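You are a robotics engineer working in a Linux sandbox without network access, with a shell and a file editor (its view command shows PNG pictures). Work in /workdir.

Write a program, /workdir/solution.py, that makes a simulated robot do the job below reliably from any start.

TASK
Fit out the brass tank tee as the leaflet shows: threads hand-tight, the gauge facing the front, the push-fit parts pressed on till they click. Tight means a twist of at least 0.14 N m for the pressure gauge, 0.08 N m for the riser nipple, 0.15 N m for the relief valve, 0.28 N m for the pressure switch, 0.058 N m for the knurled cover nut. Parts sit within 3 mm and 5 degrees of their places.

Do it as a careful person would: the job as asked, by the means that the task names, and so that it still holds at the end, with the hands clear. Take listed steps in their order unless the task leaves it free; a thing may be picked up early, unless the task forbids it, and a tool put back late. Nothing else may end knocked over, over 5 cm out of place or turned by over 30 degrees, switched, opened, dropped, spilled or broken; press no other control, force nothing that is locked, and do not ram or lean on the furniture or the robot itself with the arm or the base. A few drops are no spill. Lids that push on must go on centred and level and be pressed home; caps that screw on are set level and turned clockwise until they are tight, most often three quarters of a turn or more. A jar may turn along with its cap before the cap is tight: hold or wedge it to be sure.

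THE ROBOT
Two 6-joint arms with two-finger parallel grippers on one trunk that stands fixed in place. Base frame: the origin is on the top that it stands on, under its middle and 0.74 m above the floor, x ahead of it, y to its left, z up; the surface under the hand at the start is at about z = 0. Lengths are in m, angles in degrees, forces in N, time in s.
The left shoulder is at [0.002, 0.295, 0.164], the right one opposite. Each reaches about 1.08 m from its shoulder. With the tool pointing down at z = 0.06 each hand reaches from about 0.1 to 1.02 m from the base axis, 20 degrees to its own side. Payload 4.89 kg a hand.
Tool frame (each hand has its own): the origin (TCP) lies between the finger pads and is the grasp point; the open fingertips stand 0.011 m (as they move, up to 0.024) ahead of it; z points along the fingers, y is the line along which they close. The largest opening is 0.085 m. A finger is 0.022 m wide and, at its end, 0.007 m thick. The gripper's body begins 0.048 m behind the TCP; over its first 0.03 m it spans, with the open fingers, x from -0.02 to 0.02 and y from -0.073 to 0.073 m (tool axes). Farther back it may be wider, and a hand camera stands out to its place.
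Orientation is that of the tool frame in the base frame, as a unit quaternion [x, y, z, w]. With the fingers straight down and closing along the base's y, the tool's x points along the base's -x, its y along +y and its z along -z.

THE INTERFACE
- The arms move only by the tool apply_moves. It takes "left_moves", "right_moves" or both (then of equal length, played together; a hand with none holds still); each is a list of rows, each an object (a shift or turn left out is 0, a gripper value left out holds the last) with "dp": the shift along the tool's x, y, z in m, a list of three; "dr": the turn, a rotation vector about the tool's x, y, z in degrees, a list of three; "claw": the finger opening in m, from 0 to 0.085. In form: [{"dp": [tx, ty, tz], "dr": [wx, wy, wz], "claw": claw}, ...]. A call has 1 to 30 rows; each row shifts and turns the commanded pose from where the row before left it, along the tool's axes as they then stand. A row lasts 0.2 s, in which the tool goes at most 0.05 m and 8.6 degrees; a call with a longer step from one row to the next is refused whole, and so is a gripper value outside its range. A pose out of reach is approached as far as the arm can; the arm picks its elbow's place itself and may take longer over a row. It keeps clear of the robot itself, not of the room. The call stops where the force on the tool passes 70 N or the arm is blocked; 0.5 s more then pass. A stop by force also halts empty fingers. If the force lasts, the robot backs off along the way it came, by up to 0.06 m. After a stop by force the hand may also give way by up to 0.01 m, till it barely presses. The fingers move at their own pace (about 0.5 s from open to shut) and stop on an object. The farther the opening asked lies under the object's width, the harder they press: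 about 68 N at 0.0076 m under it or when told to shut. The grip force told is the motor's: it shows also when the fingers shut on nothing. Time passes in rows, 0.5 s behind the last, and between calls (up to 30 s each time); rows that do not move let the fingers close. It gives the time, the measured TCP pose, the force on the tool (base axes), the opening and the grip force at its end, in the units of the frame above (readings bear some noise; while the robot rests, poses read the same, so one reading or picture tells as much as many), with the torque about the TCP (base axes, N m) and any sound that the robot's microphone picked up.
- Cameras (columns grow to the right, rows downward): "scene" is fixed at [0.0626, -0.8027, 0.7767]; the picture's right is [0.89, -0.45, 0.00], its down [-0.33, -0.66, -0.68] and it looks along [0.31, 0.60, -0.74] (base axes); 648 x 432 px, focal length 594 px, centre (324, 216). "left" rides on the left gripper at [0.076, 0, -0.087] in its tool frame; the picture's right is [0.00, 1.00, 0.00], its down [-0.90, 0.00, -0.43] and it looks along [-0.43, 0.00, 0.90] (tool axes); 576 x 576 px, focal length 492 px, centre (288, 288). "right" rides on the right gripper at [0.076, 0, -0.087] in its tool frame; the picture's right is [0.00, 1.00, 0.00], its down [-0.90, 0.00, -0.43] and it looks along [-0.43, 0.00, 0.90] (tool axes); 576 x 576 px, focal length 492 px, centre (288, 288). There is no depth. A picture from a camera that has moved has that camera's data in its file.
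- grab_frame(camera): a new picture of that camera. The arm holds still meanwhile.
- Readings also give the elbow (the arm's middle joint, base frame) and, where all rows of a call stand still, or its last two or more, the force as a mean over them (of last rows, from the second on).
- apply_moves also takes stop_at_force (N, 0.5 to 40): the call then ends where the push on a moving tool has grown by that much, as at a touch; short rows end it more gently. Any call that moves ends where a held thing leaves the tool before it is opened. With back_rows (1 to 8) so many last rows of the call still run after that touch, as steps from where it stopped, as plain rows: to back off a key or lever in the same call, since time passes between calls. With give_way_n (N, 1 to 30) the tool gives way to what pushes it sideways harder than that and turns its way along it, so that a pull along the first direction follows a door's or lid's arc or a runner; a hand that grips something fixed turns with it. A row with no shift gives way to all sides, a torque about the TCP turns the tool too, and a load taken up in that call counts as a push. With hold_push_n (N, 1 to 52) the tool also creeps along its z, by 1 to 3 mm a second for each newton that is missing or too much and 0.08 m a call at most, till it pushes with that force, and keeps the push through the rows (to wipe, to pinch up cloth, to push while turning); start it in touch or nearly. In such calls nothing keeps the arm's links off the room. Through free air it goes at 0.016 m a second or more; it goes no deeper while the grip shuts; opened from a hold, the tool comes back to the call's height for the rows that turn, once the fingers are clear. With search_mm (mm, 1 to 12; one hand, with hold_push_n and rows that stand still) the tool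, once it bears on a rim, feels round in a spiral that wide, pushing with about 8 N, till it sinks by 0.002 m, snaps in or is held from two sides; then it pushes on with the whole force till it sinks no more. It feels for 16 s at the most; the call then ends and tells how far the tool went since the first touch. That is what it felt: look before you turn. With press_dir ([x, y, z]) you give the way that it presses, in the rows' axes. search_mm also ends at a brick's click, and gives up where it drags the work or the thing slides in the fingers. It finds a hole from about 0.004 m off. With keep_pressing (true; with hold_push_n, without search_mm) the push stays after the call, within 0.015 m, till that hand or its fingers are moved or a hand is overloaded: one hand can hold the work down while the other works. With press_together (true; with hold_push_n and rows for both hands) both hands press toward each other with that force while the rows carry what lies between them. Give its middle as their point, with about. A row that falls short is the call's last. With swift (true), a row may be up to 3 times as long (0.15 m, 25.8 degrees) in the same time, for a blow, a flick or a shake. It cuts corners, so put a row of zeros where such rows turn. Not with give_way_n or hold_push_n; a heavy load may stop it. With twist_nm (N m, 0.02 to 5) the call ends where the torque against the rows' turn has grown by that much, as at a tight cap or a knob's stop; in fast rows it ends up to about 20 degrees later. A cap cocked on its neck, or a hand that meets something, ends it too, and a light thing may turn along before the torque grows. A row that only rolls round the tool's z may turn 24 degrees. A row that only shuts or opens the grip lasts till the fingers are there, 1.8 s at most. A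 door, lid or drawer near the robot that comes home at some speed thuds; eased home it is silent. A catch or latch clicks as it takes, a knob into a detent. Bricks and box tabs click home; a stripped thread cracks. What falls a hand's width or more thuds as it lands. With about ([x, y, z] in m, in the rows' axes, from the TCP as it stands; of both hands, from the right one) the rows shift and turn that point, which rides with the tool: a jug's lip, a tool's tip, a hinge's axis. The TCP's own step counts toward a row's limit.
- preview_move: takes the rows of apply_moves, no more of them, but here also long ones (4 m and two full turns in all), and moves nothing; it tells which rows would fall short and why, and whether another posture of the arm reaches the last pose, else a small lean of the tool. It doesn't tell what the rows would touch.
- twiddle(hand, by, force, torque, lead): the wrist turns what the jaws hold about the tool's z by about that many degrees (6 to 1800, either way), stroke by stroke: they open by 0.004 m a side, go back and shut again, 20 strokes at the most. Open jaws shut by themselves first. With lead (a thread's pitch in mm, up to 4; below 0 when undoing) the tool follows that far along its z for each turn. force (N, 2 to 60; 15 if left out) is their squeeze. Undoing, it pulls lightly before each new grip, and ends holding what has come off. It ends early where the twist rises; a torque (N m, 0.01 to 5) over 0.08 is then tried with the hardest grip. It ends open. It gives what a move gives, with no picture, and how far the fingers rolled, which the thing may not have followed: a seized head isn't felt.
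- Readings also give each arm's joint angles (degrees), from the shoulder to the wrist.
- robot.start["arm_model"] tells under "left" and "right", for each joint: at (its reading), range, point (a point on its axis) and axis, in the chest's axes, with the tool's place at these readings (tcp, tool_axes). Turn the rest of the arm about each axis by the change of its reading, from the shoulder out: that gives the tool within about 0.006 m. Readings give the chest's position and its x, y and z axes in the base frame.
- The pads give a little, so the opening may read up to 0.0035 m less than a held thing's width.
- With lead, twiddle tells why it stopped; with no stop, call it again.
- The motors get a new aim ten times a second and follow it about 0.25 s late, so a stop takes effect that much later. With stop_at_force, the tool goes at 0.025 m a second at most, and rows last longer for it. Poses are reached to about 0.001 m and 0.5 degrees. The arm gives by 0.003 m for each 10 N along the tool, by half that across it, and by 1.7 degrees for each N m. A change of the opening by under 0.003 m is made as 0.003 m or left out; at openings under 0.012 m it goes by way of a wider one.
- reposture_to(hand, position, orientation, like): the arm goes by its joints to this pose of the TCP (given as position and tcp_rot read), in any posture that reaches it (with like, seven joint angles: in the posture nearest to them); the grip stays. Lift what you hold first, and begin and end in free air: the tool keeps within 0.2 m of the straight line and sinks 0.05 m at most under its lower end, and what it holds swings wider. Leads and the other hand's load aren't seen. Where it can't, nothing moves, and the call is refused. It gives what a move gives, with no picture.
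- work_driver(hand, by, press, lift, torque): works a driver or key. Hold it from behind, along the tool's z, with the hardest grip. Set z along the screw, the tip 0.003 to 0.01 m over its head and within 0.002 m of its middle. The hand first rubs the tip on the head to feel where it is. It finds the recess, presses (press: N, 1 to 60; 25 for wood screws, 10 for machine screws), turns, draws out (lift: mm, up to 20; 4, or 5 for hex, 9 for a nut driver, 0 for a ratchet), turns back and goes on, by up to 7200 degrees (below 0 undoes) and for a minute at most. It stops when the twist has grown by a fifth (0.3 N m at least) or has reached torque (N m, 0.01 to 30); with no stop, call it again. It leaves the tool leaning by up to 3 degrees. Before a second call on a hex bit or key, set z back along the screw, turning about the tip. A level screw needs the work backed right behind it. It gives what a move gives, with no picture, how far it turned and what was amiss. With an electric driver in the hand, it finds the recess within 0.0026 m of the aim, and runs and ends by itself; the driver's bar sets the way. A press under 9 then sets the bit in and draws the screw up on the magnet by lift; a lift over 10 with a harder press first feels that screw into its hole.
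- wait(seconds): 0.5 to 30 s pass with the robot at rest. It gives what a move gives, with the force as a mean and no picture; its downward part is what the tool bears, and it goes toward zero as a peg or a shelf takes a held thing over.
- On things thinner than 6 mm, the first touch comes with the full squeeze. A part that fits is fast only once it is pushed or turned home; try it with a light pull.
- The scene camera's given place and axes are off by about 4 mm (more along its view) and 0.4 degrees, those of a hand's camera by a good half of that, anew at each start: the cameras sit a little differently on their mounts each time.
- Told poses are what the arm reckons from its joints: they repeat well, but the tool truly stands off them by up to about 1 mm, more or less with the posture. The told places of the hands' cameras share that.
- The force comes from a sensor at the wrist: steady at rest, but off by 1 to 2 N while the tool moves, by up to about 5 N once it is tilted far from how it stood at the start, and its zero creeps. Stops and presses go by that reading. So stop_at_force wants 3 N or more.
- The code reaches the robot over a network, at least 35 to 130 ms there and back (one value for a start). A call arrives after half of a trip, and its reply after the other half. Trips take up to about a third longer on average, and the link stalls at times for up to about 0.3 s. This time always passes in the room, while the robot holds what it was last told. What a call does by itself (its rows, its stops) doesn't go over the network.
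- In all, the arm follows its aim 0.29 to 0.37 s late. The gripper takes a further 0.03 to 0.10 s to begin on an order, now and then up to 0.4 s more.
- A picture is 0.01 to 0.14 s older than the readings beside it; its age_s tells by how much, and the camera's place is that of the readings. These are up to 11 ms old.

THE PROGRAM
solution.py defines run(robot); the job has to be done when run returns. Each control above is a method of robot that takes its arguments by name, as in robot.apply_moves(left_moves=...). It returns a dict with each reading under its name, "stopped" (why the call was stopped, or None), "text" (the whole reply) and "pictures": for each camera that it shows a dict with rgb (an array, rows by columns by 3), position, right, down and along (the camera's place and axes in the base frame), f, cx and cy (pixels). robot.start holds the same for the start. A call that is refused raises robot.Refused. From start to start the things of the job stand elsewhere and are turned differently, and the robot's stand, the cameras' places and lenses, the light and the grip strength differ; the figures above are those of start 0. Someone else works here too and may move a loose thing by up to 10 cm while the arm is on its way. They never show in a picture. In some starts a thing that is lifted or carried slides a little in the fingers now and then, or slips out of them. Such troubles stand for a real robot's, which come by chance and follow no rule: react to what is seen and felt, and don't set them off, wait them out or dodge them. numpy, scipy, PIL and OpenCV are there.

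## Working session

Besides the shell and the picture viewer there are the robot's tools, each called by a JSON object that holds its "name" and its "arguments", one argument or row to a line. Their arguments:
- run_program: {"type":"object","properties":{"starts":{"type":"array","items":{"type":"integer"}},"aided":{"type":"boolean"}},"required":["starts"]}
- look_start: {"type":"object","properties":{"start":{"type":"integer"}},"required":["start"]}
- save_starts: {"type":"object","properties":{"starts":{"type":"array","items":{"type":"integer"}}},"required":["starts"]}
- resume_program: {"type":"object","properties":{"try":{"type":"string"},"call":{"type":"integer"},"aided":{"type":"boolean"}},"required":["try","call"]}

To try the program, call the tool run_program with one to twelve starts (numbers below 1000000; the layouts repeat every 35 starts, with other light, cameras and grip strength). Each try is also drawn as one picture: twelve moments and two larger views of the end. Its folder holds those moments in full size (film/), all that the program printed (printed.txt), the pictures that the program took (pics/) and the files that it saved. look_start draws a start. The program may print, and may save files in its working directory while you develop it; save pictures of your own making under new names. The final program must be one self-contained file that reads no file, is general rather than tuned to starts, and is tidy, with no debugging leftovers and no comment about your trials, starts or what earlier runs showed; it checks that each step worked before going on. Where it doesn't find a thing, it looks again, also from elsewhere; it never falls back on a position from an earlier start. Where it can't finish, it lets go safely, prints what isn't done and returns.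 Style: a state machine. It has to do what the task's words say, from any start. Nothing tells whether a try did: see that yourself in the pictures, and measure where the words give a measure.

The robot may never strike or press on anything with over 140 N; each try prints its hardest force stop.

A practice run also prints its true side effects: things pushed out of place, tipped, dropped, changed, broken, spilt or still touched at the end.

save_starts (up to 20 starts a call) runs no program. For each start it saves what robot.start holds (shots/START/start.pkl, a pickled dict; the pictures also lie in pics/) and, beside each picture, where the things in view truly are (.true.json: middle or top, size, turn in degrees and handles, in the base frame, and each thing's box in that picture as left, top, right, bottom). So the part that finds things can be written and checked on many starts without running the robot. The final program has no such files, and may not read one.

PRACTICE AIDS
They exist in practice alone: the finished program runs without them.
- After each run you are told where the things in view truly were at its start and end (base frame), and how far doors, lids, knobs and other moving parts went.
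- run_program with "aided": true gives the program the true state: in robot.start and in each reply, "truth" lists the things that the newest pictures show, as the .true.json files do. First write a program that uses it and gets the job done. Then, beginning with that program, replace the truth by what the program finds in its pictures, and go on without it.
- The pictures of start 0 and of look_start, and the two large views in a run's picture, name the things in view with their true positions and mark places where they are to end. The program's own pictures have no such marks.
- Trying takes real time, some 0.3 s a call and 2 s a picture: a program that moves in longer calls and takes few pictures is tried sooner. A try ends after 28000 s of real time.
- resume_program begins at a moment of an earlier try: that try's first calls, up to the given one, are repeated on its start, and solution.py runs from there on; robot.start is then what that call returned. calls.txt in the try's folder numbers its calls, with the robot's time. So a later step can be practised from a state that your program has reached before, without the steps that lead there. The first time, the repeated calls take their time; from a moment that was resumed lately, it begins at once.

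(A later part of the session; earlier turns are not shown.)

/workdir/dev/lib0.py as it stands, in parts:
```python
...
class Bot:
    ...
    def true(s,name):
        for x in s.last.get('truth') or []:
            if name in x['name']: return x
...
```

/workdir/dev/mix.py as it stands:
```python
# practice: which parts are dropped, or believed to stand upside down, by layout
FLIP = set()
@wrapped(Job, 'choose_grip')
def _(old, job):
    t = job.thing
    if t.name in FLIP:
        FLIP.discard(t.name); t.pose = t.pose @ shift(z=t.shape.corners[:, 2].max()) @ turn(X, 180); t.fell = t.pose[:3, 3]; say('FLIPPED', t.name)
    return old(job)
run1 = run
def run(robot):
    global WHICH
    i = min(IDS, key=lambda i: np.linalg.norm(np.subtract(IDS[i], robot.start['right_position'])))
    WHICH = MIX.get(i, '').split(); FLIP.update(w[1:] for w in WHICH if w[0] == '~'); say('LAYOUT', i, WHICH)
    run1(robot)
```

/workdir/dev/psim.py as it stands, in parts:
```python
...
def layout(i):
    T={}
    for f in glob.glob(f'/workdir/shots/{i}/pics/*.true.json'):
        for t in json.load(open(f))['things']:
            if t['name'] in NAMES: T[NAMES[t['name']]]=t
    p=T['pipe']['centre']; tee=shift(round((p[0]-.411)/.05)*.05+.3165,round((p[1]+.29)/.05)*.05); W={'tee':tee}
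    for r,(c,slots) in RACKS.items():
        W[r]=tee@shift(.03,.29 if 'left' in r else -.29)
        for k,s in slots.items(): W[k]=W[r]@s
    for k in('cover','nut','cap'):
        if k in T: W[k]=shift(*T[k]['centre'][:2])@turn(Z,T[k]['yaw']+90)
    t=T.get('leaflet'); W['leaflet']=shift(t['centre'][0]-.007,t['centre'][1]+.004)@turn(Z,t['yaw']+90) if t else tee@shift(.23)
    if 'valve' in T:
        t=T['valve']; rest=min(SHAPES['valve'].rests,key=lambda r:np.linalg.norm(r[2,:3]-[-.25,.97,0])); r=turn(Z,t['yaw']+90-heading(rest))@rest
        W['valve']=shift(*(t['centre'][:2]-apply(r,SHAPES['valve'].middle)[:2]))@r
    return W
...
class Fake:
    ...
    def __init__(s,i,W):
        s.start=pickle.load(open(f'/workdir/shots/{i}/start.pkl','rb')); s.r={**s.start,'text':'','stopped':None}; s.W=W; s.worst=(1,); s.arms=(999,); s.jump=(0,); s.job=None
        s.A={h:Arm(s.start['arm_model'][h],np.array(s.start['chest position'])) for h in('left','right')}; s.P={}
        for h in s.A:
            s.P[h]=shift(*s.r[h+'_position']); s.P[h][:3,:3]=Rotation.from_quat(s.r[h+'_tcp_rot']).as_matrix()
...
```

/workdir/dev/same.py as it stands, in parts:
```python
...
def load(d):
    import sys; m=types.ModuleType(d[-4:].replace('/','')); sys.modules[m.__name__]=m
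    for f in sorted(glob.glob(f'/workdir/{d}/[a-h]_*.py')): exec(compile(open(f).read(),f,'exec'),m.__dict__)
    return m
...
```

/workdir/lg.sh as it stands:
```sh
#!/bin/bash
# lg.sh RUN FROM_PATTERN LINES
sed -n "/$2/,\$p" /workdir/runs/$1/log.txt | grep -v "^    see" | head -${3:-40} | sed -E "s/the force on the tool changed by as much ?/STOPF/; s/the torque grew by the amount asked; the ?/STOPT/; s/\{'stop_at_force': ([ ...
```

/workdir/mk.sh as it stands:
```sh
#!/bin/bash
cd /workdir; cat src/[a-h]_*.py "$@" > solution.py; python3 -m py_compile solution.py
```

```bash
cd /workdir; python3 - <<'EOF'
import pickle, json, glob
S=[2035, 2047, 2069, 2059, 2050, 2043, 2056, 2066]
ids={i:pickle.load(open(f'shots/{i}/start.pkl','rb'))['right_position'] for i in S}
open('dev/ids.py','w').write('IDS = '+repr({i:[round(float(x),4) for x in p] for i,p in ids.items()})+'\n')
print(open('dev/ids.py').read())
for i in S:
    T={}
    for f in glob.glob(f'shots/{i}/pics/*.true.json'):
        for t in json.load(open(f))['things']: T[t['name'].split()[-1]]=t['centre'][:2]
    print(i,{k:T.get(k) for k in('stub','cover','nut','cap','valve')})
EOF
grep -c "" solution.py; grep -n "def calibrate" -A22 src/g_find.py | tail -16
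```

```text
IDS = {2035: [0.3998, -0.4532, 0.3757], 2047: [0.542, -0.1468, 0.3612], 2069: [0.2228, -0.9458, 0.2714], 2059: [0.5117, -0.3633, 0.3804], 2050: [0.5393, -0.594, 0.3114], 2043: [0.1834, -0.7803, 0.3816], 2056: [0.542, -0.1428, 0.2947], 2066: [0.5499, -0.4115, 0.3221]}

2035 {'stub': [0.361, -0.49], 'cover': [0.504, -0.587], 'nut': [0.038, -0.538], 'cap': [0.34, 0.173], 'valve': [0.111, -0.007]}
2047 {'stub': None, 'cover': [0.2, -0.301], 'nut': [0.247, -0.528], 'cap': [0.486, 0.37], 'valve': [0.234, 0.163]}
2069 {'stub': [0.411, -0.44], 'cover': [0.182, -0.363], 'nut': None, 'cap': [0.09, -0.083], 'valve': [0.141, 0.256]}
2059 {'stub': [0.411, -0.44], 'cover': [0.414, -0.311], 'nut': [0.466, -0.587], 'cap': [0.414, 0.074], 'valve': [0.48, 0.003]}
2050 {'stub': [0.361, -0.39], 'cover': [0.372, -0.519], 'nut': [0.175, -0.301], 'cap': None, 'valve': [0.373, 0.19]}
2043 {'stub': [0.411, -0.44], 'cover': [0.434, -0.549], 'nut': None, 'cap': [0.091, 0.007], 'valve': [0.192, 0.315]}
2056 {'stub': [0.361, -0.39], 'cover': None, 'nut': [0.36, -0.498], 'cap': [0.454, 0.275], 'valve': [0.493, 0.329]}
2066 {'stub': [0.411, -0.34], 'cover': [0.368, -0.483], 'nut': [0.438, -0.264], 'cap': [0.422, 0.009], 'valve': [0.547, 0.217]}
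1987
134-    pictures, fits = [picture for picture in pictures if picture], [(SURE, None, np.eye(4))]
135-    offsets = [np.zeros(3), *(size * way for size in (0.004, 0.002, 0.007) for way in NEIGHBOURS[3::3])]
136-    for offset in offsets if len(pictures) >= 3 else ():
137-        hand.mount, pose = np.eye(4), shift(*offset) @ tee.pose
138-        for slack in (0.006, 0.002):
139-            pose = fit(tee.shape, pose, pictures, others, UPRIGHT, slack, calibrate=True)
140-        supports = [picture.support(tee.shape, pose, others) for picture in pictures]
141-        fits.append((np.mean(supports), pose, hand.mount))
142-        if min(supports) > 0.6:
143-            break
144-    _, pose, hand.mount = max(fits, key=itemgetter(0))
145-    if pose is None:
146-        raise Setback(f'the {hand.name} camera could not be checked on the tee')
147-    return pose
148-
149-
```

```bash
cd /workdir; cat > dev/which.py <<'EOF'
LIMIT = 5400
MIX = {2035: '~pipe', 2047: '~nipple', 2069: 'valve', 2059: 'cap', 2050: 'switch pipe', 2043: 'nipple relief', 2056: 'gauge cover', 2066: 'pipe switch'}
EOF
cp -r src dev/src_v057; ./mk.sh dev/spy.py dev/drop.py dev/ids.py dev/mix.py dev/which.py
```

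```text
(no output)
```

{"name": "run_program", "arguments": {
  "starts": [2035,2047,2069,2059,2050,2043,2056,2066],
  "aided": true
}}

```text
start 2035: the program ran to its end; ended at 1697 s after 666 calls; force stops 0; side effects: tt stub is still touched; picture: runs/054_start2035/film.png
truly, at the start (base frame, m): switch cover middle [0.504, -0.587, 0.026], turned 156.0 degrees; pressure gauge middle [0.216, 0.09, 0.067], turned -90.0 degrees; relief valve middle [0.373, 0.09, 0.067], turned -90.0 degrees; riser nipple middle [0.296, 0.09, 0.057], turned -90.0 degrees; pressure switch middle [0.246, -0.49, 0.064], turned -90.0 degrees; knurled cover nut middle [0.038, -0.538, 0.008], turned -178.0 degrees; push-fit ball valve middle [0.111, -0.007, 0.019], turned -155.0 degrees; blue pipe stub middle [0.361, -0.49, 0.061], turned -90.0 degrees; push-fit end cap middle [0.34, 0.173, 0.016], turned 136.0 degrees; leaflet middle [0.499, -0.219, 0.133], turned -99.0 degrees
truly, at the end (base frame, m): switch cover middle [0.267, -0.16, 0.218], turned -90.0 degrees; pressure gauge middle [0.267, -0.075, 0.11], turned -90.0 degrees; relief valve middle [0.263, -0.245, 0.109], turned -90.0 degrees; riser nipple middle [0.266, -0.16, 0.122], turned -135.0 degrees; pressure switch middle [0.266, -0.16, 0.208], turned -90.0 degrees; push-fit ball valve middle [0.258, -0.325, 0.124], turned -90.0 degrees; push-fit end cap middle [0.34, 0.173, 0.016], turned 136.0 degrees; leaflet middle [0.499, -0.219, 0.133], turned -99.0 degrees
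blue pipe: no free way for the right arm
blue pipe: no free way for the right arm
blue pipe: it does not go on
blue pipe: no free way for the right arm
blue pipe: no free way for the right arm
blue pipe: no free way for the right arm
blue pipe: no free way for the right arm
blue pipe: no free way for the right arm
blue pipe: no free way for the right arm
blue pipe: no free way for the right arm
blue pipe: no free way for the right arm
blue pipe: no free way for the right arm
blue pipe: no free way for the right arm
blue pipe: no free way for the right arm
blue pipe: no free way for the right arm
blue pipe: no free way for the right arm
blue pipe: no free way for the right arm
blue pipe: no free way for the right arm
blue pipe: no free way for the right arm
blue pipe: no free way for the right arm
blue pipe: no free way for the right arm
blue pipe: no free way for the right arm
Not done: blue pipe, end cap

start 2047: the program ran to its end; ended at 2320 s after 893 calls; force stops 1, the hardest at 91 N; side effects: none; picture: runs/054_start2047/film.png
truly, at the start (base frame, m): switch cover middle [0.2, -0.301, 0.026], turned 92.0 degrees; pressure gauge middle [0.267, 0.24, 0.067], turned -90.0 degrees; relief valve middle [0.423, 0.24, 0.067], turned -90.0 degrees; riser nipple middle [0.346, 0.24, 0.057], turned -90.0 degrees; knurled cover nut middle [0.247, -0.528, 0.008], turned -62.0 degrees; push-fit ball valve middle [0.234, 0.163, 0.019], turned -40.0 degrees; push-fit end cap middle [0.486, 0.37, 0.016], turned 47.0 degrees; leaflet middle [0.523, -0.043, 0.133], turned -92.0 degrees
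truly, at the end (base frame, m): switch cover middle [0.315, -0.011, 0.218], turned 91.0 degrees; pressure gauge middle [0.317, 0.075, 0.11], turned -90.0 degrees; relief valve middle [0.313, -0.095, 0.109], turned -90.0 degrees; pressure switch middle [0.316, -0.01, 0.208], turned 91.0 degrees; push-fit ball valve middle [0.308, -0.175, 0.124], turned -90.0 degrees; blue pipe stub middle [0.316, -0.175, 0.195], turned -44.0 degrees; push-fit end cap middle [0.316, -0.175, 0.241], turned -3.0 degrees
riser nipple: its thread did not catch
riser nipple: the nipple is no longer where it was
riser nipple: its thread did not catch
switch cover: the cover slipped out of the fingers
switch cover: the cover slipped out of the fingers
All parts are fitted.

start 2069: the program ran to its end; ended at 1700 s after 660 calls; force stops 0; side effects: none; picture: runs/054_start2069/film.png
truly, at the start (base frame, m): switch cover middle [0.182, -0.363, 0.026], turned 130.0 degrees; pressure gauge middle [0.267, 0.14, 0.067], turned -90.0 degrees; relief valve middle [0.423, 0.14, 0.067], turned -90.0 degrees; riser nipple middle [0.346, 0.14, 0.057], turned -90.0 degrees; pressure switch middle [0.296, -0.44, 0.064], turned -90.0 degrees; push-fit ball valve middle [0.141, 0.256, 0.019], turned 77.0 degrees; blue pipe stub middle [0.411, -0.44, 0.061], turned -90.0 degrees; push-fit end cap middle [0.09, -0.083, 0.016], turned 59.0 degrees; leaflet middle [0.521, -0.123, 0.133], turned -86.0 degrees
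truly, at the end (base frame, m): switch cover middle [0.316, -0.11, 0.218], turned 89.0 degrees; pressure gauge middle [0.317, -0.025, 0.11], turned -90.0 degrees; relief valve middle [0.313, -0.195, 0.109], turned -90.0 degrees; riser nipple middle [0.316, -0.11, 0.122], turned -135.0 degrees; pressure switch middle [0.316, -0.11, 0.208], turned 90.0 degrees; knurled cover nut middle [0.316, -0.11, 0.252], turned 70.0 degrees; push-fit ball valve middle [0.308, -0.275, 0.124], turned -89.0 degrees; blue pipe stub middle [0.316, -0.275, 0.195], turned -44.0 degrees; push-fit end cap middle [0.316, -0.275, 0.241], turned -30.0 degrees
switch cover: the fingers met something
switch cover: the cover slipped out of the fingers
switch cover: the cover slipped out of the fingers
ball valve: the valve slipped out of the fingers
All parts are fitted.

start 2059: the program ran to its end; ended at 1439 s after 621 calls; force stops 0; side effects: none; picture: runs/054_start2059/film.png
truly, at the start (base frame, m): switch cover middle [0.414, -0.311, 0.026], turned 68.0 degrees; pressure gauge middle [0.266, 0.14, 0.067], turned -90.0 degrees; relief valve middle [0.423, 0.14, 0.067], turned -90.0 degrees; riser nipple middle [0.346, 0.14, 0.057], turned -90.0 degrees; pressure switch middle [0.296, -0.44, 0.064], turned -90.0 degrees; knurled cover nut middle [0.466, -0.587, 0.008], turned 0.0 degrees; push-fit ball valve middle [0.48, 0.003, 0.023], turned 15.0 degrees; blue pipe stub middle [0.411, -0.44, 0.061], turned -90.0 degrees; push-fit end cap middle [0.414, 0.074, 0.016], turned 81.0 degrees; leaflet middle [0.608, -0.171, 0.133], turned -87.0 degrees
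truly, at the end (base frame, m): switch cover middle [0.316, -0.109, 0.218], turned 91.0 degrees; pressure gauge middle [0.317, -0.025, 0.11], turned -90.0 degrees; relief valve middle [0.313, -0.195, 0.109], turned -90.0 degrees; riser nipple middle [0.316, -0.11, 0.122], turned -135.0 degrees; pressure switch middle [0.316, -0.11, 0.208], turned 91.0 degrees; knurled cover nut middle [0.316, -0.11, 0.252], turned 94.0 degrees; push-fit ball valve middle [0.308, -0.275, 0.124], turned -90.0 degrees; blue pipe stub middle [0.316, -0.275, 0.195], turned -45.0 degrees; push-fit end cap middle [0.316, -0.275, 0.241], turned 7.0 degrees
end cap: the cap slipped out of the fingers
All parts are fitted.

start 2050: the program crashed; ended at 4325 s after 1203 calls; force stops 0; side effects: tt switch on the floor; picture: runs/054_start2050/film.png
truly, at the start (base frame, m): switch cover middle [0.372, -0.519, 0.026], turned 28.0 degrees; pressure gauge middle [0.216, 0.19, 0.067], turned -90.0 degrees; relief valve middle [0.373, 0.19, 0.067], turned -90.0 degrees; riser nipple middle [0.296, 0.19, 0.057], turned -90.0 degrees; pressure switch middle [0.246, -0.39, 0.064], turned -90.0 degrees; knurled cover nut middle [0.175, -0.301, 0.008], turned -82.0 degrees; blue pipe stub middle [0.361, -0.39, 0.061], turned -90.0 degrees; leaflet middle [0.565, -0.191, 0.133], turned -72.0 degrees
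truly, at the end (base frame, m): switch cover middle [0.372, -0.519, 0.026], turned 28.0 degrees; pressure gauge middle [0.266, 0.025, 0.11], turned -90.0 degrees; relief valve middle [0.263, -0.145, 0.109], turned -90.0 degrees; riser nipple middle [0.266, -0.06, 0.122], turned -134.0 degrees; knurled cover nut middle [0.175, -0.301, 0.008], turned -82.0 degrees; blue pipe stub middle [0.361, -0.39, 0.061], turned -90.0 degrees; push-fit end cap middle [0.157, 0.033, 0.016], turned -154.0 degrees
"](Robot())
  File "solution.py", line 2118, in run
    run1(robot)
    ~~~~^^^^^^^
  File "solution.py", line 2074, in run
    try: job.run()
         ~~~~~~~^^
  File "solution.py", line 1609, in run
    state = state()
  File "solution.py", line 2005, in <lambda>
    new = lambda *a, **k: f(old, *a, **k)
                          ~^^^^^^^^^^^^^^
  File "solution.py", line 2070, in _
    try: return old(job)
                ~~~^^^^^
  File "solution.py", line 1643, in find
    if not thing.sure and not any(searches):
                              ~~~^^^^^^^^^^
  File "solution.py", line 1641, in <genexpr>
    searches = (locate(self.cell, thing, rests(self.cell, thing), likely=likely)
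                ~~~~~~^^^^^^^^^^^^^^^^^^^^^^^^^^^^^^^^^^^^^^^^^^^^^^^^^^^^^^^^^^
  File "solution.py", line 2005, in <lambda>
    new = lambda *a, **k: f(old, *a, **k)
                          ~^^^^^^^^^^^^^^
  File "solution.py", line 2057, in _
    r = old(cell, thing, *a, **k); say('  located' if r else '  NOT FOUND', thing.name, r and thing.seen.n, ps(thing.pose), tr(thing.name)); return r
  File "solution.py", line 1434, in locate
    close = look(cell, points[points[:, 2] > 0.004], np.clip(1.15 * shape.size, 0.22, 0.6), others,
                 avoid=[picture.eye for picture in pictures])
  File "solution.py", line 1363, in look
    view.hand.travel(view.told @ inverse(CAMERA_MOUNT), sight=np.linspace(view.eye, target, 12))
    ~~~~~~~~~~~~~~~~^^^^^^^^^^^^^^^^^^^^^^^^^^^^^^^^^^^^^^^^^^^^^^^^^^^^^^^^^^^^^^^^^^^^^^^^^^^^
  File "solution.py", line 764, in travel
    return self.run(legs)
           ~~~~~~~~^^^^^^
  File "solution.py", line 2005, in <lambda>
    new = lambda *a, **k: f(old, *a, **k)
                          ~^^^^^^^^^^^^^^
  File "solution.py", line 2099, in _
    return old(hand, legs)
  File "solution.py", line 741, in run
    stopped = self.follow(np.r_[between(self.pose, poses[0], 0.045, 8.0), poses[1:]])
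  File "solution.py", line 634, in follow
    stopped = self.send(rows + [{}] * (not options), **options)
  File "solution.py", line 615, in send
    reply = self.cell.call('apply_moves', **{f'{self.name}_moves': rows}, **options)
  File "solution.py", line 2005, in <lambda>
    new = lambda *a, **k: f(old, *a, **k)
                          ~^^^^^^^^^^^^^^
  File "solution.py", line 2083, in _
    if time.time() - T0 > LIMIT: say('TIME IS UP'); raise TimeoutError
                                                    ^^^^^^^^^^^^^^^^^^
TimeoutError

start 2043: the program ran to its end; ended at 2114 s after 838 calls; force stops 0; side effects: none; picture: runs/054_start2043/film.png
truly, at the start (base frame, m): switch cover middle [0.434, -0.549, 0.026], turned -174.0 degrees; pressure gauge middle [0.266, 0.14, 0.067], turned -90.0 degrees; relief valve middle [0.423, 0.14, 0.067], turned -90.0 degrees; riser nipple middle [0.346, 0.14, 0.057], turned -90.0 degrees; pressure switch middle [0.296, -0.44, 0.064], turned -90.0 degrees; push-fit ball valve middle [0.192, 0.315, 0.019], turned 85.0 degrees; blue pipe stub middle [0.411, -0.44, 0.061], turned -90.0 degrees; push-fit end cap middle [0.091, 0.007, 0.016], turned 59.0 degrees; leaflet middle [0.563, -0.145, 0.133], turned -71.0 degrees
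truly, at the end (base frame, m): switch cover middle [0.316, -0.11, 0.218], turned -89.0 degrees; pressure gauge middle [0.317, -0.025, 0.11], turned -90.0 degrees; relief valve middle [0.313, -0.195, 0.109], turned -90.0 degrees; pressure switch middle [0.316, -0.11, 0.208], turned 91.0 degrees; knurled cover nut middle [0.316, -0.11, 0.252], turned 159.0 degrees; push-fit ball valve middle [0.308, -0.275, 0.124], turned -90.0 degrees; blue pipe stub middle [0.316, -0.275, 0.195], turned -45.0 degrees; push-fit end cap middle [0.316, -0.275, 0.241], turned -21.0 degrees
riser nipple: the nipple slipped out of the fingers
relief valve: the relief slipped out of the fingers
relief valve: the relief slipped out of the fingers
ball valve: the valve slipped out of the fingers
end cap: the cap is no longer where it was
end cap: the cap slipped out of the fingers
end cap: it is stuck
end cap: the cap is no longer where it was
All parts are fitted.

start 2056: the program ran to its end; ended at 1635 s after 631 calls; force stops 0; side effects: none; picture: runs/054_start2056/film.png
truly, at the start (base frame, m): relief valve middle [0.373, 0.19, 0.067], turned -90.0 degrees; riser nipple middle [0.296, 0.19, 0.057], turned -90.0 degrees; pressure switch middle [0.246, -0.39, 0.064], turned -90.0 degrees; knurled cover nut middle [0.36, -0.498, 0.008], turned 113.0 degrees; push-fit ball valve middle [0.493, 0.329, 0.019], turned -25.0 degrees; blue pipe stub middle [0.361, -0.39, 0.061], turned -90.0 degrees; push-fit end cap middle [0.454, 0.275, 0.016], turned 1.0 degrees; leaflet middle [0.514, -0.13, 0.133], turned -80.0 degrees
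truly, at the end (base frame, m): switch cover middle [0.266, -0.06, 0.218], turned 91.0 degrees; relief valve middle [0.263, -0.145, 0.109], turned -90.0 degrees; riser nipple middle [0.266, -0.06, 0.122], turned -135.0 degrees; pressure switch middle [0.266, -0.06, 0.208], turned -89.0 degrees; knurled cover nut middle [0.266, -0.06, 0.252], turned -149.0 degrees; push-fit ball valve middle [0.258, -0.225, 0.124], turned -90.0 degrees; blue pipe stub middle [0.266, -0.225, 0.195], turned -43.0 degrees; push-fit end cap middle [0.266, -0.225, 0.241], turned -40.0 degrees
pressure gauge: the gauge slipped out of the fingers
pressure gauge: the gauge is no longer where it was
switch cover: the cover slipped out of the fingers
All parts are fitted.

start 2066: the program ran to its end; ended at 4027 s after 1363 calls; force stops 0; side effects: none; picture: runs/054_start2066/film.png
truly, at the start (base frame, m): switch cover middle [0.368, -0.483, 0.026], turned -74.0 degrees; pressure gauge middle [0.267, 0.24, 0.067], turned -90.0 degrees; relief valve middle [0.423, 0.24, 0.067], turned -90.0 degrees; riser nipple middle [0.346, 0.24, 0.057], turned -90.0 degrees; pressure switch middle [0.296, -0.34, 0.064], turned -90.0 degrees; knurled cover nut middle [0.438, -0.264, 0.008], turned -61.0 degrees; push-fit ball valve middle [0.547, 0.217, 0.019], turned -117.0 degrees; blue pipe stub middle [0.411, -0.34, 0.061], turned -90.0 degrees; push-fit end cap middle [0.422, 0.009, 0.016], turned 33.0 degrees; leaflet middle [0.578, -0.143, 0.133], turned -92.0 degrees
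truly, at the end (base frame, m): switch cover middle [0.317, -0.01, 0.218], turned 91.0 degrees; pressure gauge middle [0.317, 0.075, 0.11], turned -90.0 degrees; relief valve middle [0.313, -0.095, 0.109], turned -90.0 degrees; riser nipple middle [0.316, -0.01, 0.122], turned -135.0 degrees; pressure switch middle [0.316, -0.01, 0.208], turned 91.0 degrees; knurled cover nut middle [0.316, -0.01, 0.252], turned 110.0 degrees; push-fit ball valve middle [0.308, -0.175, 0.124], turned -90.0 degrees; blue pipe stub middle [0.316, -0.175, 0.195], turned 107.0 degrees; push-fit end cap middle [0.316, -0.175, 0.241], turned 39.0 degrees
pressure switch: the switch slipped out of the fingers
pressure switch: the fingers met something
pressure switch: the fingers met something
pressure switch: the fingers met something
pressure switch: the fingers met something
knurled cover nut: the nut is no longer where it was
knurled cover nut: it does not sit right in the fingers
knurled cover nut: the nut is no longer where it was
knurled cover nut: it was not found
blue pipe: the pipe slipped out of the fingers
blue pipe: it did not click
All parts are fitted.
```

```bash
cd /workdir; ./lg.sh 054_start2035 "^FLIPPED" 75 170 | grep -v "^ agreed\|^find\|^choose"
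```

```text
FLIPPED pipe
 plan False grip [ 0. -0. 28.] y140.0  goal [ 515. -600.2 115.6] y89.9 up[ 0. -0. -1.]
pick pipe right t=1258 real=1448 
 fit 65 L0.80 s0.89 [ 0.3 -0.1 -0. ] [0. 0. 0.] [ 360.8 -489.6 115.6] y179.9 up[-0. -0. -1.] true [0.361,-0.49,0.061] y0 t0 z0.006
 fit 66 L0.78 s0.87 [-0.1 -0.1 -0. ] [0. 0. 0.] [ 360.7 -489.7 115.6] y179.9 up[-0. -0. -1.] true [0.361,-0.49,0.061] y0 t0 z0.006
carry pipe right t=1284 real=1467 lag90.1 h76.5 w0.0220
 inhand 67 L0.47 s0.92 [ 0.2 0.2 -0.1] [-0. 0. 0.] [ 514.4 -599.2 185.4] y89.9 up[-0. -0. -1.] true [0.515,-0.6,0.131] y-90 t0 z0.076
set_down pipe right t=1290 real=1475 lag0.1 h49.5 w0.0220
 . r f4 p[0.5147,-0.6,0.0813] r12.5 F[-0.5,-0.2,1.0] M-0.01 w0.022 STOPF
 fit 68 L0.30 s0.74 [ 0.3 -0.7 -0. ] [ 0. -0. 0.] [ 515.3 -600.8 115.6] y89.9 up[-0. -0. -1.] true [0.515,-0.6,0.055] y-90 t0 z0.0
 plan False grip [-0. -0. 28.] y40.0  goal [ 515. -600.2 115.6] y-30.1 up[-0. -0. -1.]
pick pipe right t=1299 real=1496 
 fit 69 L0.47 s0.72 [-0.2 1.8 -0. ] [-0. -0. -0.] [ 515.1 -599.1 115.6] y89.9 up[-0. -0. -1.] true [0.515,-0.6,0.055] y-90 t0 z0.0
 fit 70 L0.29 s0.69 [-0.5 -0.9 -0. ] [0. 0. 0.] [ 514.6 -599.9 115.6] y89.9 up[-0. -0. -1.] true [0.515,-0.6,0.055] y-90 t0 z0.0
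carry pipe right t=1322 real=1513 lag119.8 h76.6 w0.0220
 inhand 71 L0.43 s0.88 [-3. -0. 10.1] [-0. 1.2 0. ] [ 515.7 -603.2 176. ] y-30.1 up[ 0.02 0.01 -1. ] true [0.515,-0.6,0.126] y150 t0 z0.071
set_down pipe right t=1329 real=1521 lag0.1 h50.8 w0.0220
 . r f4 p[0.5129,-0.5963,0.0875] r33.2 F[-0.2,-0.4,0.9] M0.01 w0.022 STOPF
 fit 72 L0.27 s0.70 [-1.1 0. 0. ] [ 0. 0. -0.] [ 513.9 -600.2 115.6] y-30.1 up[-0. -0. -1.] true [0.513,-0.598,0.055] y150 t0 z0.0
 plan False grip [-0. 0. 28.] y-0.0  goal [ 515. -600.2 115.6] y-30.1 up[-0. -0. -1.]
pick pipe right t=1338 real=1533 
 fit 73 L0.30 s0.74 [-0.2 1.8 -0. ] [ 0. -0. 0.] [ 513.7 -598.3 115.6] y-30.1 up[-0. 0. -1.] true [0.513,-0.598,0.055] y150 t0 z0.0
 fit 74 L0.27 s0.70 [ 1.3 -1.3 0. ] [ 0. -0. 0.] [ 513.4 -598.3 115.6] y-30.1 up[-0. 0. -1.] true [0.513,-0.598,0.055] y150 t0 z0.0
carry pipe right t=1357 real=1551 lag-0.4 h77.0 w0.0220
 inhand 75 L0.51 s0.96 [0.1 0.1 7. ] [-0.3 0.3 0. ] [ 515.1 -600.2 179. ] y-30.5 up[ 0.01 0. -1. ] true [0.515,-0.6,0.125] y150 t0 z0.07
set_down pipe right t=1361 real=1555 lag0.1 h50.4 w0.0220
 . r f4 p[0.5156,-0.6006,0.0884] r-7.4 F[-0.9,-1.0,0.7] M-0.01 w0.022 STOPF
 fit 76 L0.32 s0.76 [ 0.9 -0.8 -0. ] [ 0. -0. 0.] [ 515.9 -600.9 115.6] y-30.1 up[-0. -0. -1.] true [0.516,-0.601,0.055] y151 t0 z0.0
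 plan False grip [-0. -0. 28.] y40.0  goal [ 515. -600.2 115.6] y59.9 up[-0. -0. -1.]
pick pipe right t=1370 real=1570 
 fit 77 L0.34 s0.69 [ 0.5 -2. 0. ] [-0. 0. -0.] [ 516.4 -603. 115.6] y-30.1 up[ 0. -0. -1.] true [0.516,-0.601,0.055] y151 t0 z0.0
 fit 78 L0.27 s0.70 [-0.8 1.9 -0. ] [-0. -0. 0.] [ 515.6 -601.1 115.6] y-30.1 up[-0. -0. -1.] true [0.516,-0.601,0.055] y151 t0 z0.0
carry pipe right t=1390 real=1588 lag270.1 h76.4 w0.0220
 inhand 79 L0.71 s0.97 [-0.7 0.1 6.4] [ 0.1 -0. -0. ] [ 515.9 -598.8 179.2] y59.5 up[-0. 0. -1.] true [0.516,-0.599,0.125] y-120 t0 z0.07
set_down pipe right t=1395 real=1595 lag0.1 h50.6 w0.0220
 . r f4 p[0.5149,-0.6001,0.0881] r-57.5 F[-1.1,0.0,0.9] M-0.02 w0.022 STOPF
 fit 80 L0.41 s0.69 [ 0.7 0.3 -0. ] [0. 0. 0.] [ 515.7 -599.9 115.6] y59.9 up[-0. 0. -1.] true [0.516,-0.6,0.055] y-119 t0 z0.0
shove pipe right t=1404 real=1615 
 located pipe 84 [ 460.8 -495. 10.7] y-62.3 up[-0.38 -0.92 -0. ] true [0.486,-0.544,0.011] y-62 t90 z-0.004
 plan False grip [ -6.6 -16. 40. ] y-112.5 up[ 0.87 0. -0.5 ] goal [ 364.9 -649.8 0. ] y120.0 
pick pipe right t=1458 real=1679 
SETBACK pick no free way for the right arm w0.04 true [0.486,-0.544,0.011] y-62 t90 z-0.004
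recover pipe right t=1464 real=1683 
 plan False grip [ -6.6 -16. 20. ] y-112.5 up[ 0.87 0. -0.5 ] goal [ 364.9 -649.8 0. ] y120.0 
pick pipe right t=1467 real=1690 
SETBACK pick no free way for the right arm w0.04 true [0.486,-0.544,0.011] y-62 t90 z-0.004
recover pipe right t=1470 real=1692 
 plan False grip [ -6.4 -15.5 88. ] y67.5 up[-0.98 0. -0.17] goal [ 533.6 -749.2 10.7] y57.7 up[-0.38 -0.92 -0. ]
pick pipe right t=1471 real=1701 
 fit 85 L0.91 s0.92 [-0.1 0.1 0.3] [0.4 0.2 0. ] [ 460.8 -494.9 11. ] y-61.2 up[-0.38 -0.92 -0.01] true [0.486,-0.544,0.011] y-62 t90 z-0.004
 fit 86 L0.86 s0.87 [ 0.1 -0.6 -0.6] [-0.4 -0.2 0. ] [ 460.9 -495.4 10.3] y-62.3 up[-0.38 -0.92 -0. ] true [0.486,-0.544,0.011] y-62 t90 z-0.004
carry pipe right t=1493 real=1719 lag239.5 h76.9 w0.0215
 inhand 87 L0.87 s0.91 [1. 0.2 0.4] [-0. 0. 0.1] [ 533. -750. 81.9] y58.4 up[-0.38 -0.92 -0.01] true [0.563,-0.704,0.082] y57 t90 z0.066
set_down pipe right t=1500 real=1729 lag0.5 h51.0 w0.0215
 . r f4 p[0.5818,-0.6745,0.0283] r-92.7 F[-0.7,-0.6,1.2] M-0.02 w0.0215 STOPF
 fit 88 L0.89 s0.89 [ 2.7 -1.7 -1.7] [ 1.2 -0.8 0.1] [ 536.2 -750.9 9. ] y54.4 up[-0.38 -0.92 0.02] true [0.566,-0.705,0.011] y58 t90 z-0.003
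```

```bash
cd /workdir; n=$(grep -n "passed its limit" runs/054_start2047/log.txt | head -1 | cut -d: -f1); sed -n "$((n-14)),$((n+6))p" runs/054_start2047/log.txt | grep -v "  see\|agreed" | sed -E 's/ +/ /g' | cut -c1-200; grep -E "^SETBACK|^FLIPPED" runs/054_start2047/log.txt | cut -c1-150
```

```text
 inhand 62 L0.72 s0.95 [ 1.7 -0.2 -1.2] [-0.1 -1.7 -0. ] [ 166.9 -101. 172.5] y149.7 up[-0. -0.03 -1. ] true [0.168, -0.098, 0.121] y-14 t179 z0.07
set_down nipple right t=887 real=1112 lag0.1 h50.1 w0.0131
 . r {'stop_at_force': 4} p[0.1685, -0.0964, 0.0877] r-11.4 F[0.2, 0.1, 0.6] M0.01 w0.0131 the force on the tool changed by as much 
 fit 63 L0.45 s0.67 [-0.3 -0.2 -0. ] [ 0. 0. -0.] [167.6 -99. 101.4] y150.0 up[-0. -0. -1.] true [0.167, -0.098, 0.051] y-13 t180 z0.0
find nipple right t=895 real=1123 
choose_grip nipple None t=895 real=1123 
 plan False grip [-6.1 14.8 55.8] y112.5 up[0.64 0. 0.77] goal [212.5 -74.1 6.5] y-150.0 up[-0.38 0.92 0. ]
pick nipple left t=895 real=1124 
 fit 64 L0.75 s0.84 [0.2 0.7 0. ] [-0. -0. -0.] [167.8 -98.3 101.4] y150.0 up[-0. -0. -1.] true [0.167, -0.098, 0.051] y-13 t180 z0.0
 fit 65 L0.76 s0.84 [-0.3 -0.3 0. ] [-0. -0. -0.] [167.5 -98.6 101.4] y150.0 up[-0. -0. -1.] true [0.167, -0.098, 0.051] y-13 t180 z0.0
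carry nipple left t=929 real=1152 lag299.9 h171.3 w0.0131
 inhand 66 L0.74 s0.94 [ 3.2 -0.6 -1.2] [-0.1 -4.7 0.1] [212.8 -74.8 84.2] y-160.9 up[-0.38 0.92 -0.08] true [0.169, -0.1, 0.077] y30 t90 z0.067
set_down nipple left t=939 real=1163 lag-0.1 h50.3 w0.0131
 . l {'stop_at_force': 4} p[0.165, -0.1011, 0.0229] r60.0 F[-2.7, -0.8, 1.4] M0.13 w0.0131 the force on the tool changed by as much 
 . l {} p[0.1931, -0.0811, 0.0558] r50.2 F[-5.5, -2.6, 0.3] M0.12 w0.0312 the force on the tool passed its limit a ['stops so far: 1, the hardest at 91 N']
 fit 67 L0.24 s0.34 [ 1.2 -2.6 0.1] [ 0.1 -0.1 -3.7] [213.7 -76.7 6.6] y-154.1 up[-0.38 0.92 -0. ] true [0.167, -0.096, 0.007] y30 t90 z-0.001
find nipple left t=947 real=1172 
find gauge None t=947 real=1172 
inspect gauge None t=947 real=1172 
 heading 68 s0.77 [316.4 74.5 72. ] y0.1 up[0. 0. 1.] true [0.317, 0.075, 0.11] y0 t0 z0.072
find nipple None t=951 real=1184 
FLIPPED nipple
SETBACK start_thread its thread did not catch w0.0131 true [0.312, -0.016, 0.139] y16 t178 z0.088
SETBACK set_down the nipple is no longer where it was w0.0312 true [0.085, -0.142, 0.007] y54 t90 z-0.001
SETBACK start_thread its thread did not catch w0.0131 true [0.316, -0.012, 0.139] y-43 t180 z0.088
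SETBACK carry the cover slipped out of the fingers w0.0 true [0.221, -0.468, 0.03] y-138 t179 z0.003
SETBACK carry the cover slipped out of the fingers w0.0195 true [0.519, -0.474, 0.029] y54 t90 z0.001
```

```bash
cd /workdir; ./lg.sh 054_start2035 "^ *fit 88" 60 170 | grep -v "^ agreed\|^find\|^choose" | head -34; for s in 2069 2047; do echo == $s; grep -B7 "SETBACK carry the cover" runs/054_start$s/log.txt | grep -v "  see\|agreed\|^find\|^choose" | sed -E 's/ +/ /g' | cut -c1-170; done
```

```text
 fit 88 L0.89 s0.89 [ 2.7 -1.7 -1.7] [ 1.2 -0.8 0.1] [ 536.2 -750.9 9. ] y54.4 up[-0.38 -0.92 0.02] true [0.566,-0.705,0.011] y58 t90 z-0.003
 plan False grip [ -6.3 -15.2 94.5] y-112.5 up[ 0.87 0. -0.5 ] goal [ 364.8 -699.8 0. ] y120.0 
pick pipe right t=1508 real=1739 
 fit 89 L0.89 s0.90 [-0.1 -0.6 0.9] [-1.2 0.7 -0. ] [ 536.1 -751.5 9.9] y57.6 up[-0.38 -0.92 -0. ] true [0.566,-0.705,0.011] y58 t90 z-0.003
 fit 90 L0.81 s0.85 [0.6 0.9 0.9] [ 0.2 -0.1 0. ] [ 536.7 -750.5 10.8] y57.1 up[-0.38 -0.92 0. ] true [0.566,-0.705,0.011] y58 t90 z-0.003
carry pipe right t=1528 real=1757 lag296.9 h87.3 w0.0220
 inhand 91 L0.38 s0.84 [-0.2 0.2 -0.1] [-0. -0. -0.] [ 365.5 -699.5 70.1] y119.9  true [0.365,-0.7,0.125] y-98 t179 z0.07
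set_down pipe right t=1535 real=1768 lag-0.1 h50.4 w0.0220
 . r f4 p[0.3818,-0.6979,0.095] r-27.3 F[-1.7,-0.3,1.0] M-0.05 w0.022 STOPF
 fit 92 L0.47 s0.92 [ 1.3 0.7 -0. ] [ 0. 0. -0.] [ 366. -699.2 -0. ] y120.0  true [0.366,-0.7,0.055] y-98 t180 z0.0
 plan False grip [ 0.6 -1.1 86.5] y120.0 up[-0.64 0. -0.77] goal [ 414.8 -699.9 0. ] y90.0 
pick pipe right t=1544 real=1879 
 fit 93 L0.54 s0.89 [-0.2 -0.5 0. ] [ 0. -0. -0.] [ 365.8 -699.7 -0. ] y120.0  true [0.366,-0.7,0.055] y-98 t180 z0.0
 fit 94 L0.32 s0.76 [0.2 0.4 0.1] [-0. -0. -0.] [ 366. -699.3 0.1] y120.0  true [0.366,-0.7,0.055] y-98 t180 z0.0
carry pipe right t=1592 real=1913 lag30.3 h77.3 w0.0215
 inhand 95 L0.79 s0.90 [-0.3 0.1 0.6] [-0. -0. 0.] [ 414.7 -699.9 70.4] y90.1  true [0.415,-0.7,0.125] y-129 t180 z0.07
set_down pipe right t=1596 real=1920 lag0.1 h50.3 w0.0215
 . r f4 p[0.4166,-0.6988,0.0872] r119.1 F[-1.3,-0.2,0.9] M0.03 w0.0215 STOPF
 fit 96 L0.79 s0.86 [0.2 0.3 0. ] [-0. -0. -0.] [ 415. -699.7 0. ] y90.0  true [0.415,-0.7,0.055] y-129 t180 z0.0
 plan True grip [ 6. -6. 99.7] y-45.0 up[ 0.5 0. -0.87] goal [ 265.6 -324.6 140. ] y44.8 
pick pipe right t=1604 real=1990 
 fit 97 L0.32 s0.77 [0. 0.1 0. ] [ 0. -0. 0.] [ 415. -699.6 0. ] y90.0  true [0.415,-0.7,0.055] y-129 t180 z0.0
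 fit 98 L0.36 s0.80 [0.1 0.1 0. ] [ 0. -0. 0.] [ 415.1 -699.5 0. ] y90.0  true [0.415,-0.7,0.055] y-129 t180 z0.0
carry pipe right t=1654 real=2028 lag45.1 h-62.5 w0.0220
 inhand 99 L0.37 s0.82 [0.9 0.2 0.9] [0.2 3.3 0.1] [ 259.3 -324.9 212.5] y44.6 up[-0.05 0.04 1. ] true [0.266,-0.325,0.266] y-174 t180 z0.211
slide_on pipe right t=1660 real=2038 lag-0.2 h51.3 w0.0220
 . r f4 p[0.2758,-0.3248,0.2663] r-6.4 F[-1.5,-0.5,1.7] M-0.05 w0.022 STOPF
 . r {search: 15} p[0.272,-0.3254,0.2653] r-6.7 F[-2.9,-0.2,7.1] M-0.01 w0.0215 ["right joints allow a turn about the tools z of: [180.0,-160.0]",: [-0.0038,-0.0003,-0.00
SETBACK slide_on it does not go on w0.0215 true [0.267,-0.325,0.22] y-169 t174 z0.164
recover pipe right t=1681 real=2065 lag180.4 h134.8 w0.0215
carry pipe right t=1685 real=2070 lag315.5 h244.4 w0.0215
SETBACK carry no free way for the right arm w0.0215 true [0.266,-0.325,0.299] y-169 t174 z0.243
recover pipe right t=1685 real=2070 lag315.5 h244.4 w0.0215
carry pipe right t=1685 real=2070 lag315.5 h244.4 w0.0215
== 2069
 plan True grip [ 0. 0. 45.] y-90.0 up[ 0. 0. -1.] goal [ 315.4 -109.9 192. ] y-0.6 up[-0. -0. 1.]
pick cover left t=1070 real=1230 
 fit 61 L0.71 s0.71 [ 1.8 0.6 -0. ] [-0. -0. -0.1] [564.2 298.8 -0.2] y119.8 up[-0. 0. 1.] true [0.564, 0.299, 0.026] y-60 t0 z0.0
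 fit 62 L0.44 s0.57 [ 0.2 -0.4 -0. ] [ 0. -0. 0.2] [564.4 298.5 -0.3] y120.0 up[ 0. -0. 1.] true [0.564, 0.299, 0.026] y-60 t0 z0.0
carry cover left t=1086 real=1248 lag120.6 h-115.1 w0.0560
 . l {} p[0.5153, 0.5573, 0.1157] r-3.4 F[0.5, -0.9, 0.0] M-0.03 w0.0 the held thing left the tool; the comman 
SETBACK carry the cover slipped out of the fingers w0.0 true [0.529, 0.492, 0.026] y-66 t0 z0.0
== 2047
 plan True grip [ 0. 0. 45.] y-90.0 up[ 0. 0. -1.] goal [316.5 -10.4 192. ] y-178.8 up[0. 0. 1.]
pick cover right t=1497 real=1756 
 fit 89 L0.64 s0.64 [ 0.3 0.1 -0. ] [-0. -0. -0.3] [ 567.8 -500.7 0.1] y60.3 up[ 0. -0. 1.] true [0.567, -0.5, 0.026] y60 t0 z0.0
 fit 90 L0.45 s0.48 [-0.5 -0.4 -0. ] [-0. -0. -0.1] [ 567.3 -501.1 0.1] y60.3 up[-0. -0. 1.] true [0.567, -0.5, 0.026] y60 t0 z0.0
carry cover right t=1512 real=1773 lag58.8 h-115.0 w0.0560
 . r {} p[0.4304, -0.3912, 0.2907] r-17.9 F[0.9, 0.0, -0.3] M0.0 w0.0 the held thing left the tool; the comman ['heard: thud']
SETBACK carry the cover slipped out of the fingers w0.0 true [0.221, -0.468, 0.03] y-138 t179 z0.003
--
 plan False grip [ 0. 19.9 18.5] y-90.0 up[-0.87 0. 0.5 ] goal [ 578.3 -480.6 43.1] y15.0 up[0. 1. 0.]
pick cover right t=1569 real=1888 
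 fit 96 L0.81 s0.85 [ 0.3 0. -0. ] [-0. -0. -0.1] [ 222.6 -468.5 51.1] y-135.0 up[ 0. -0. -1.] true [0.221, -0.468, 0.03] y-138 t179 z0.003
 fit 97 L0.69 s0.79 [-0.2 0.1 -0. ] [0. 0. 0.1] [ 222.4 -468.4 51.1] y-134.9 up[ 0. -0. -1.] true [0.221, -0.468, 0.03] y-138 t179 z0.003
carry cover right t=1596 real=1910 lag29.8 h84.3 w0.0560
 . r {} p[0.5685, -0.4957, 0.1327] r112.0 F[2.6, -0.4, -0.9] M-0.17 w0.0195 the held thing left the tool; the comman 
SETBACK carry the cover slipped out of the fingers w0.0195 true [0.519, -0.474, 0.029] y54 t90 z0.001
```

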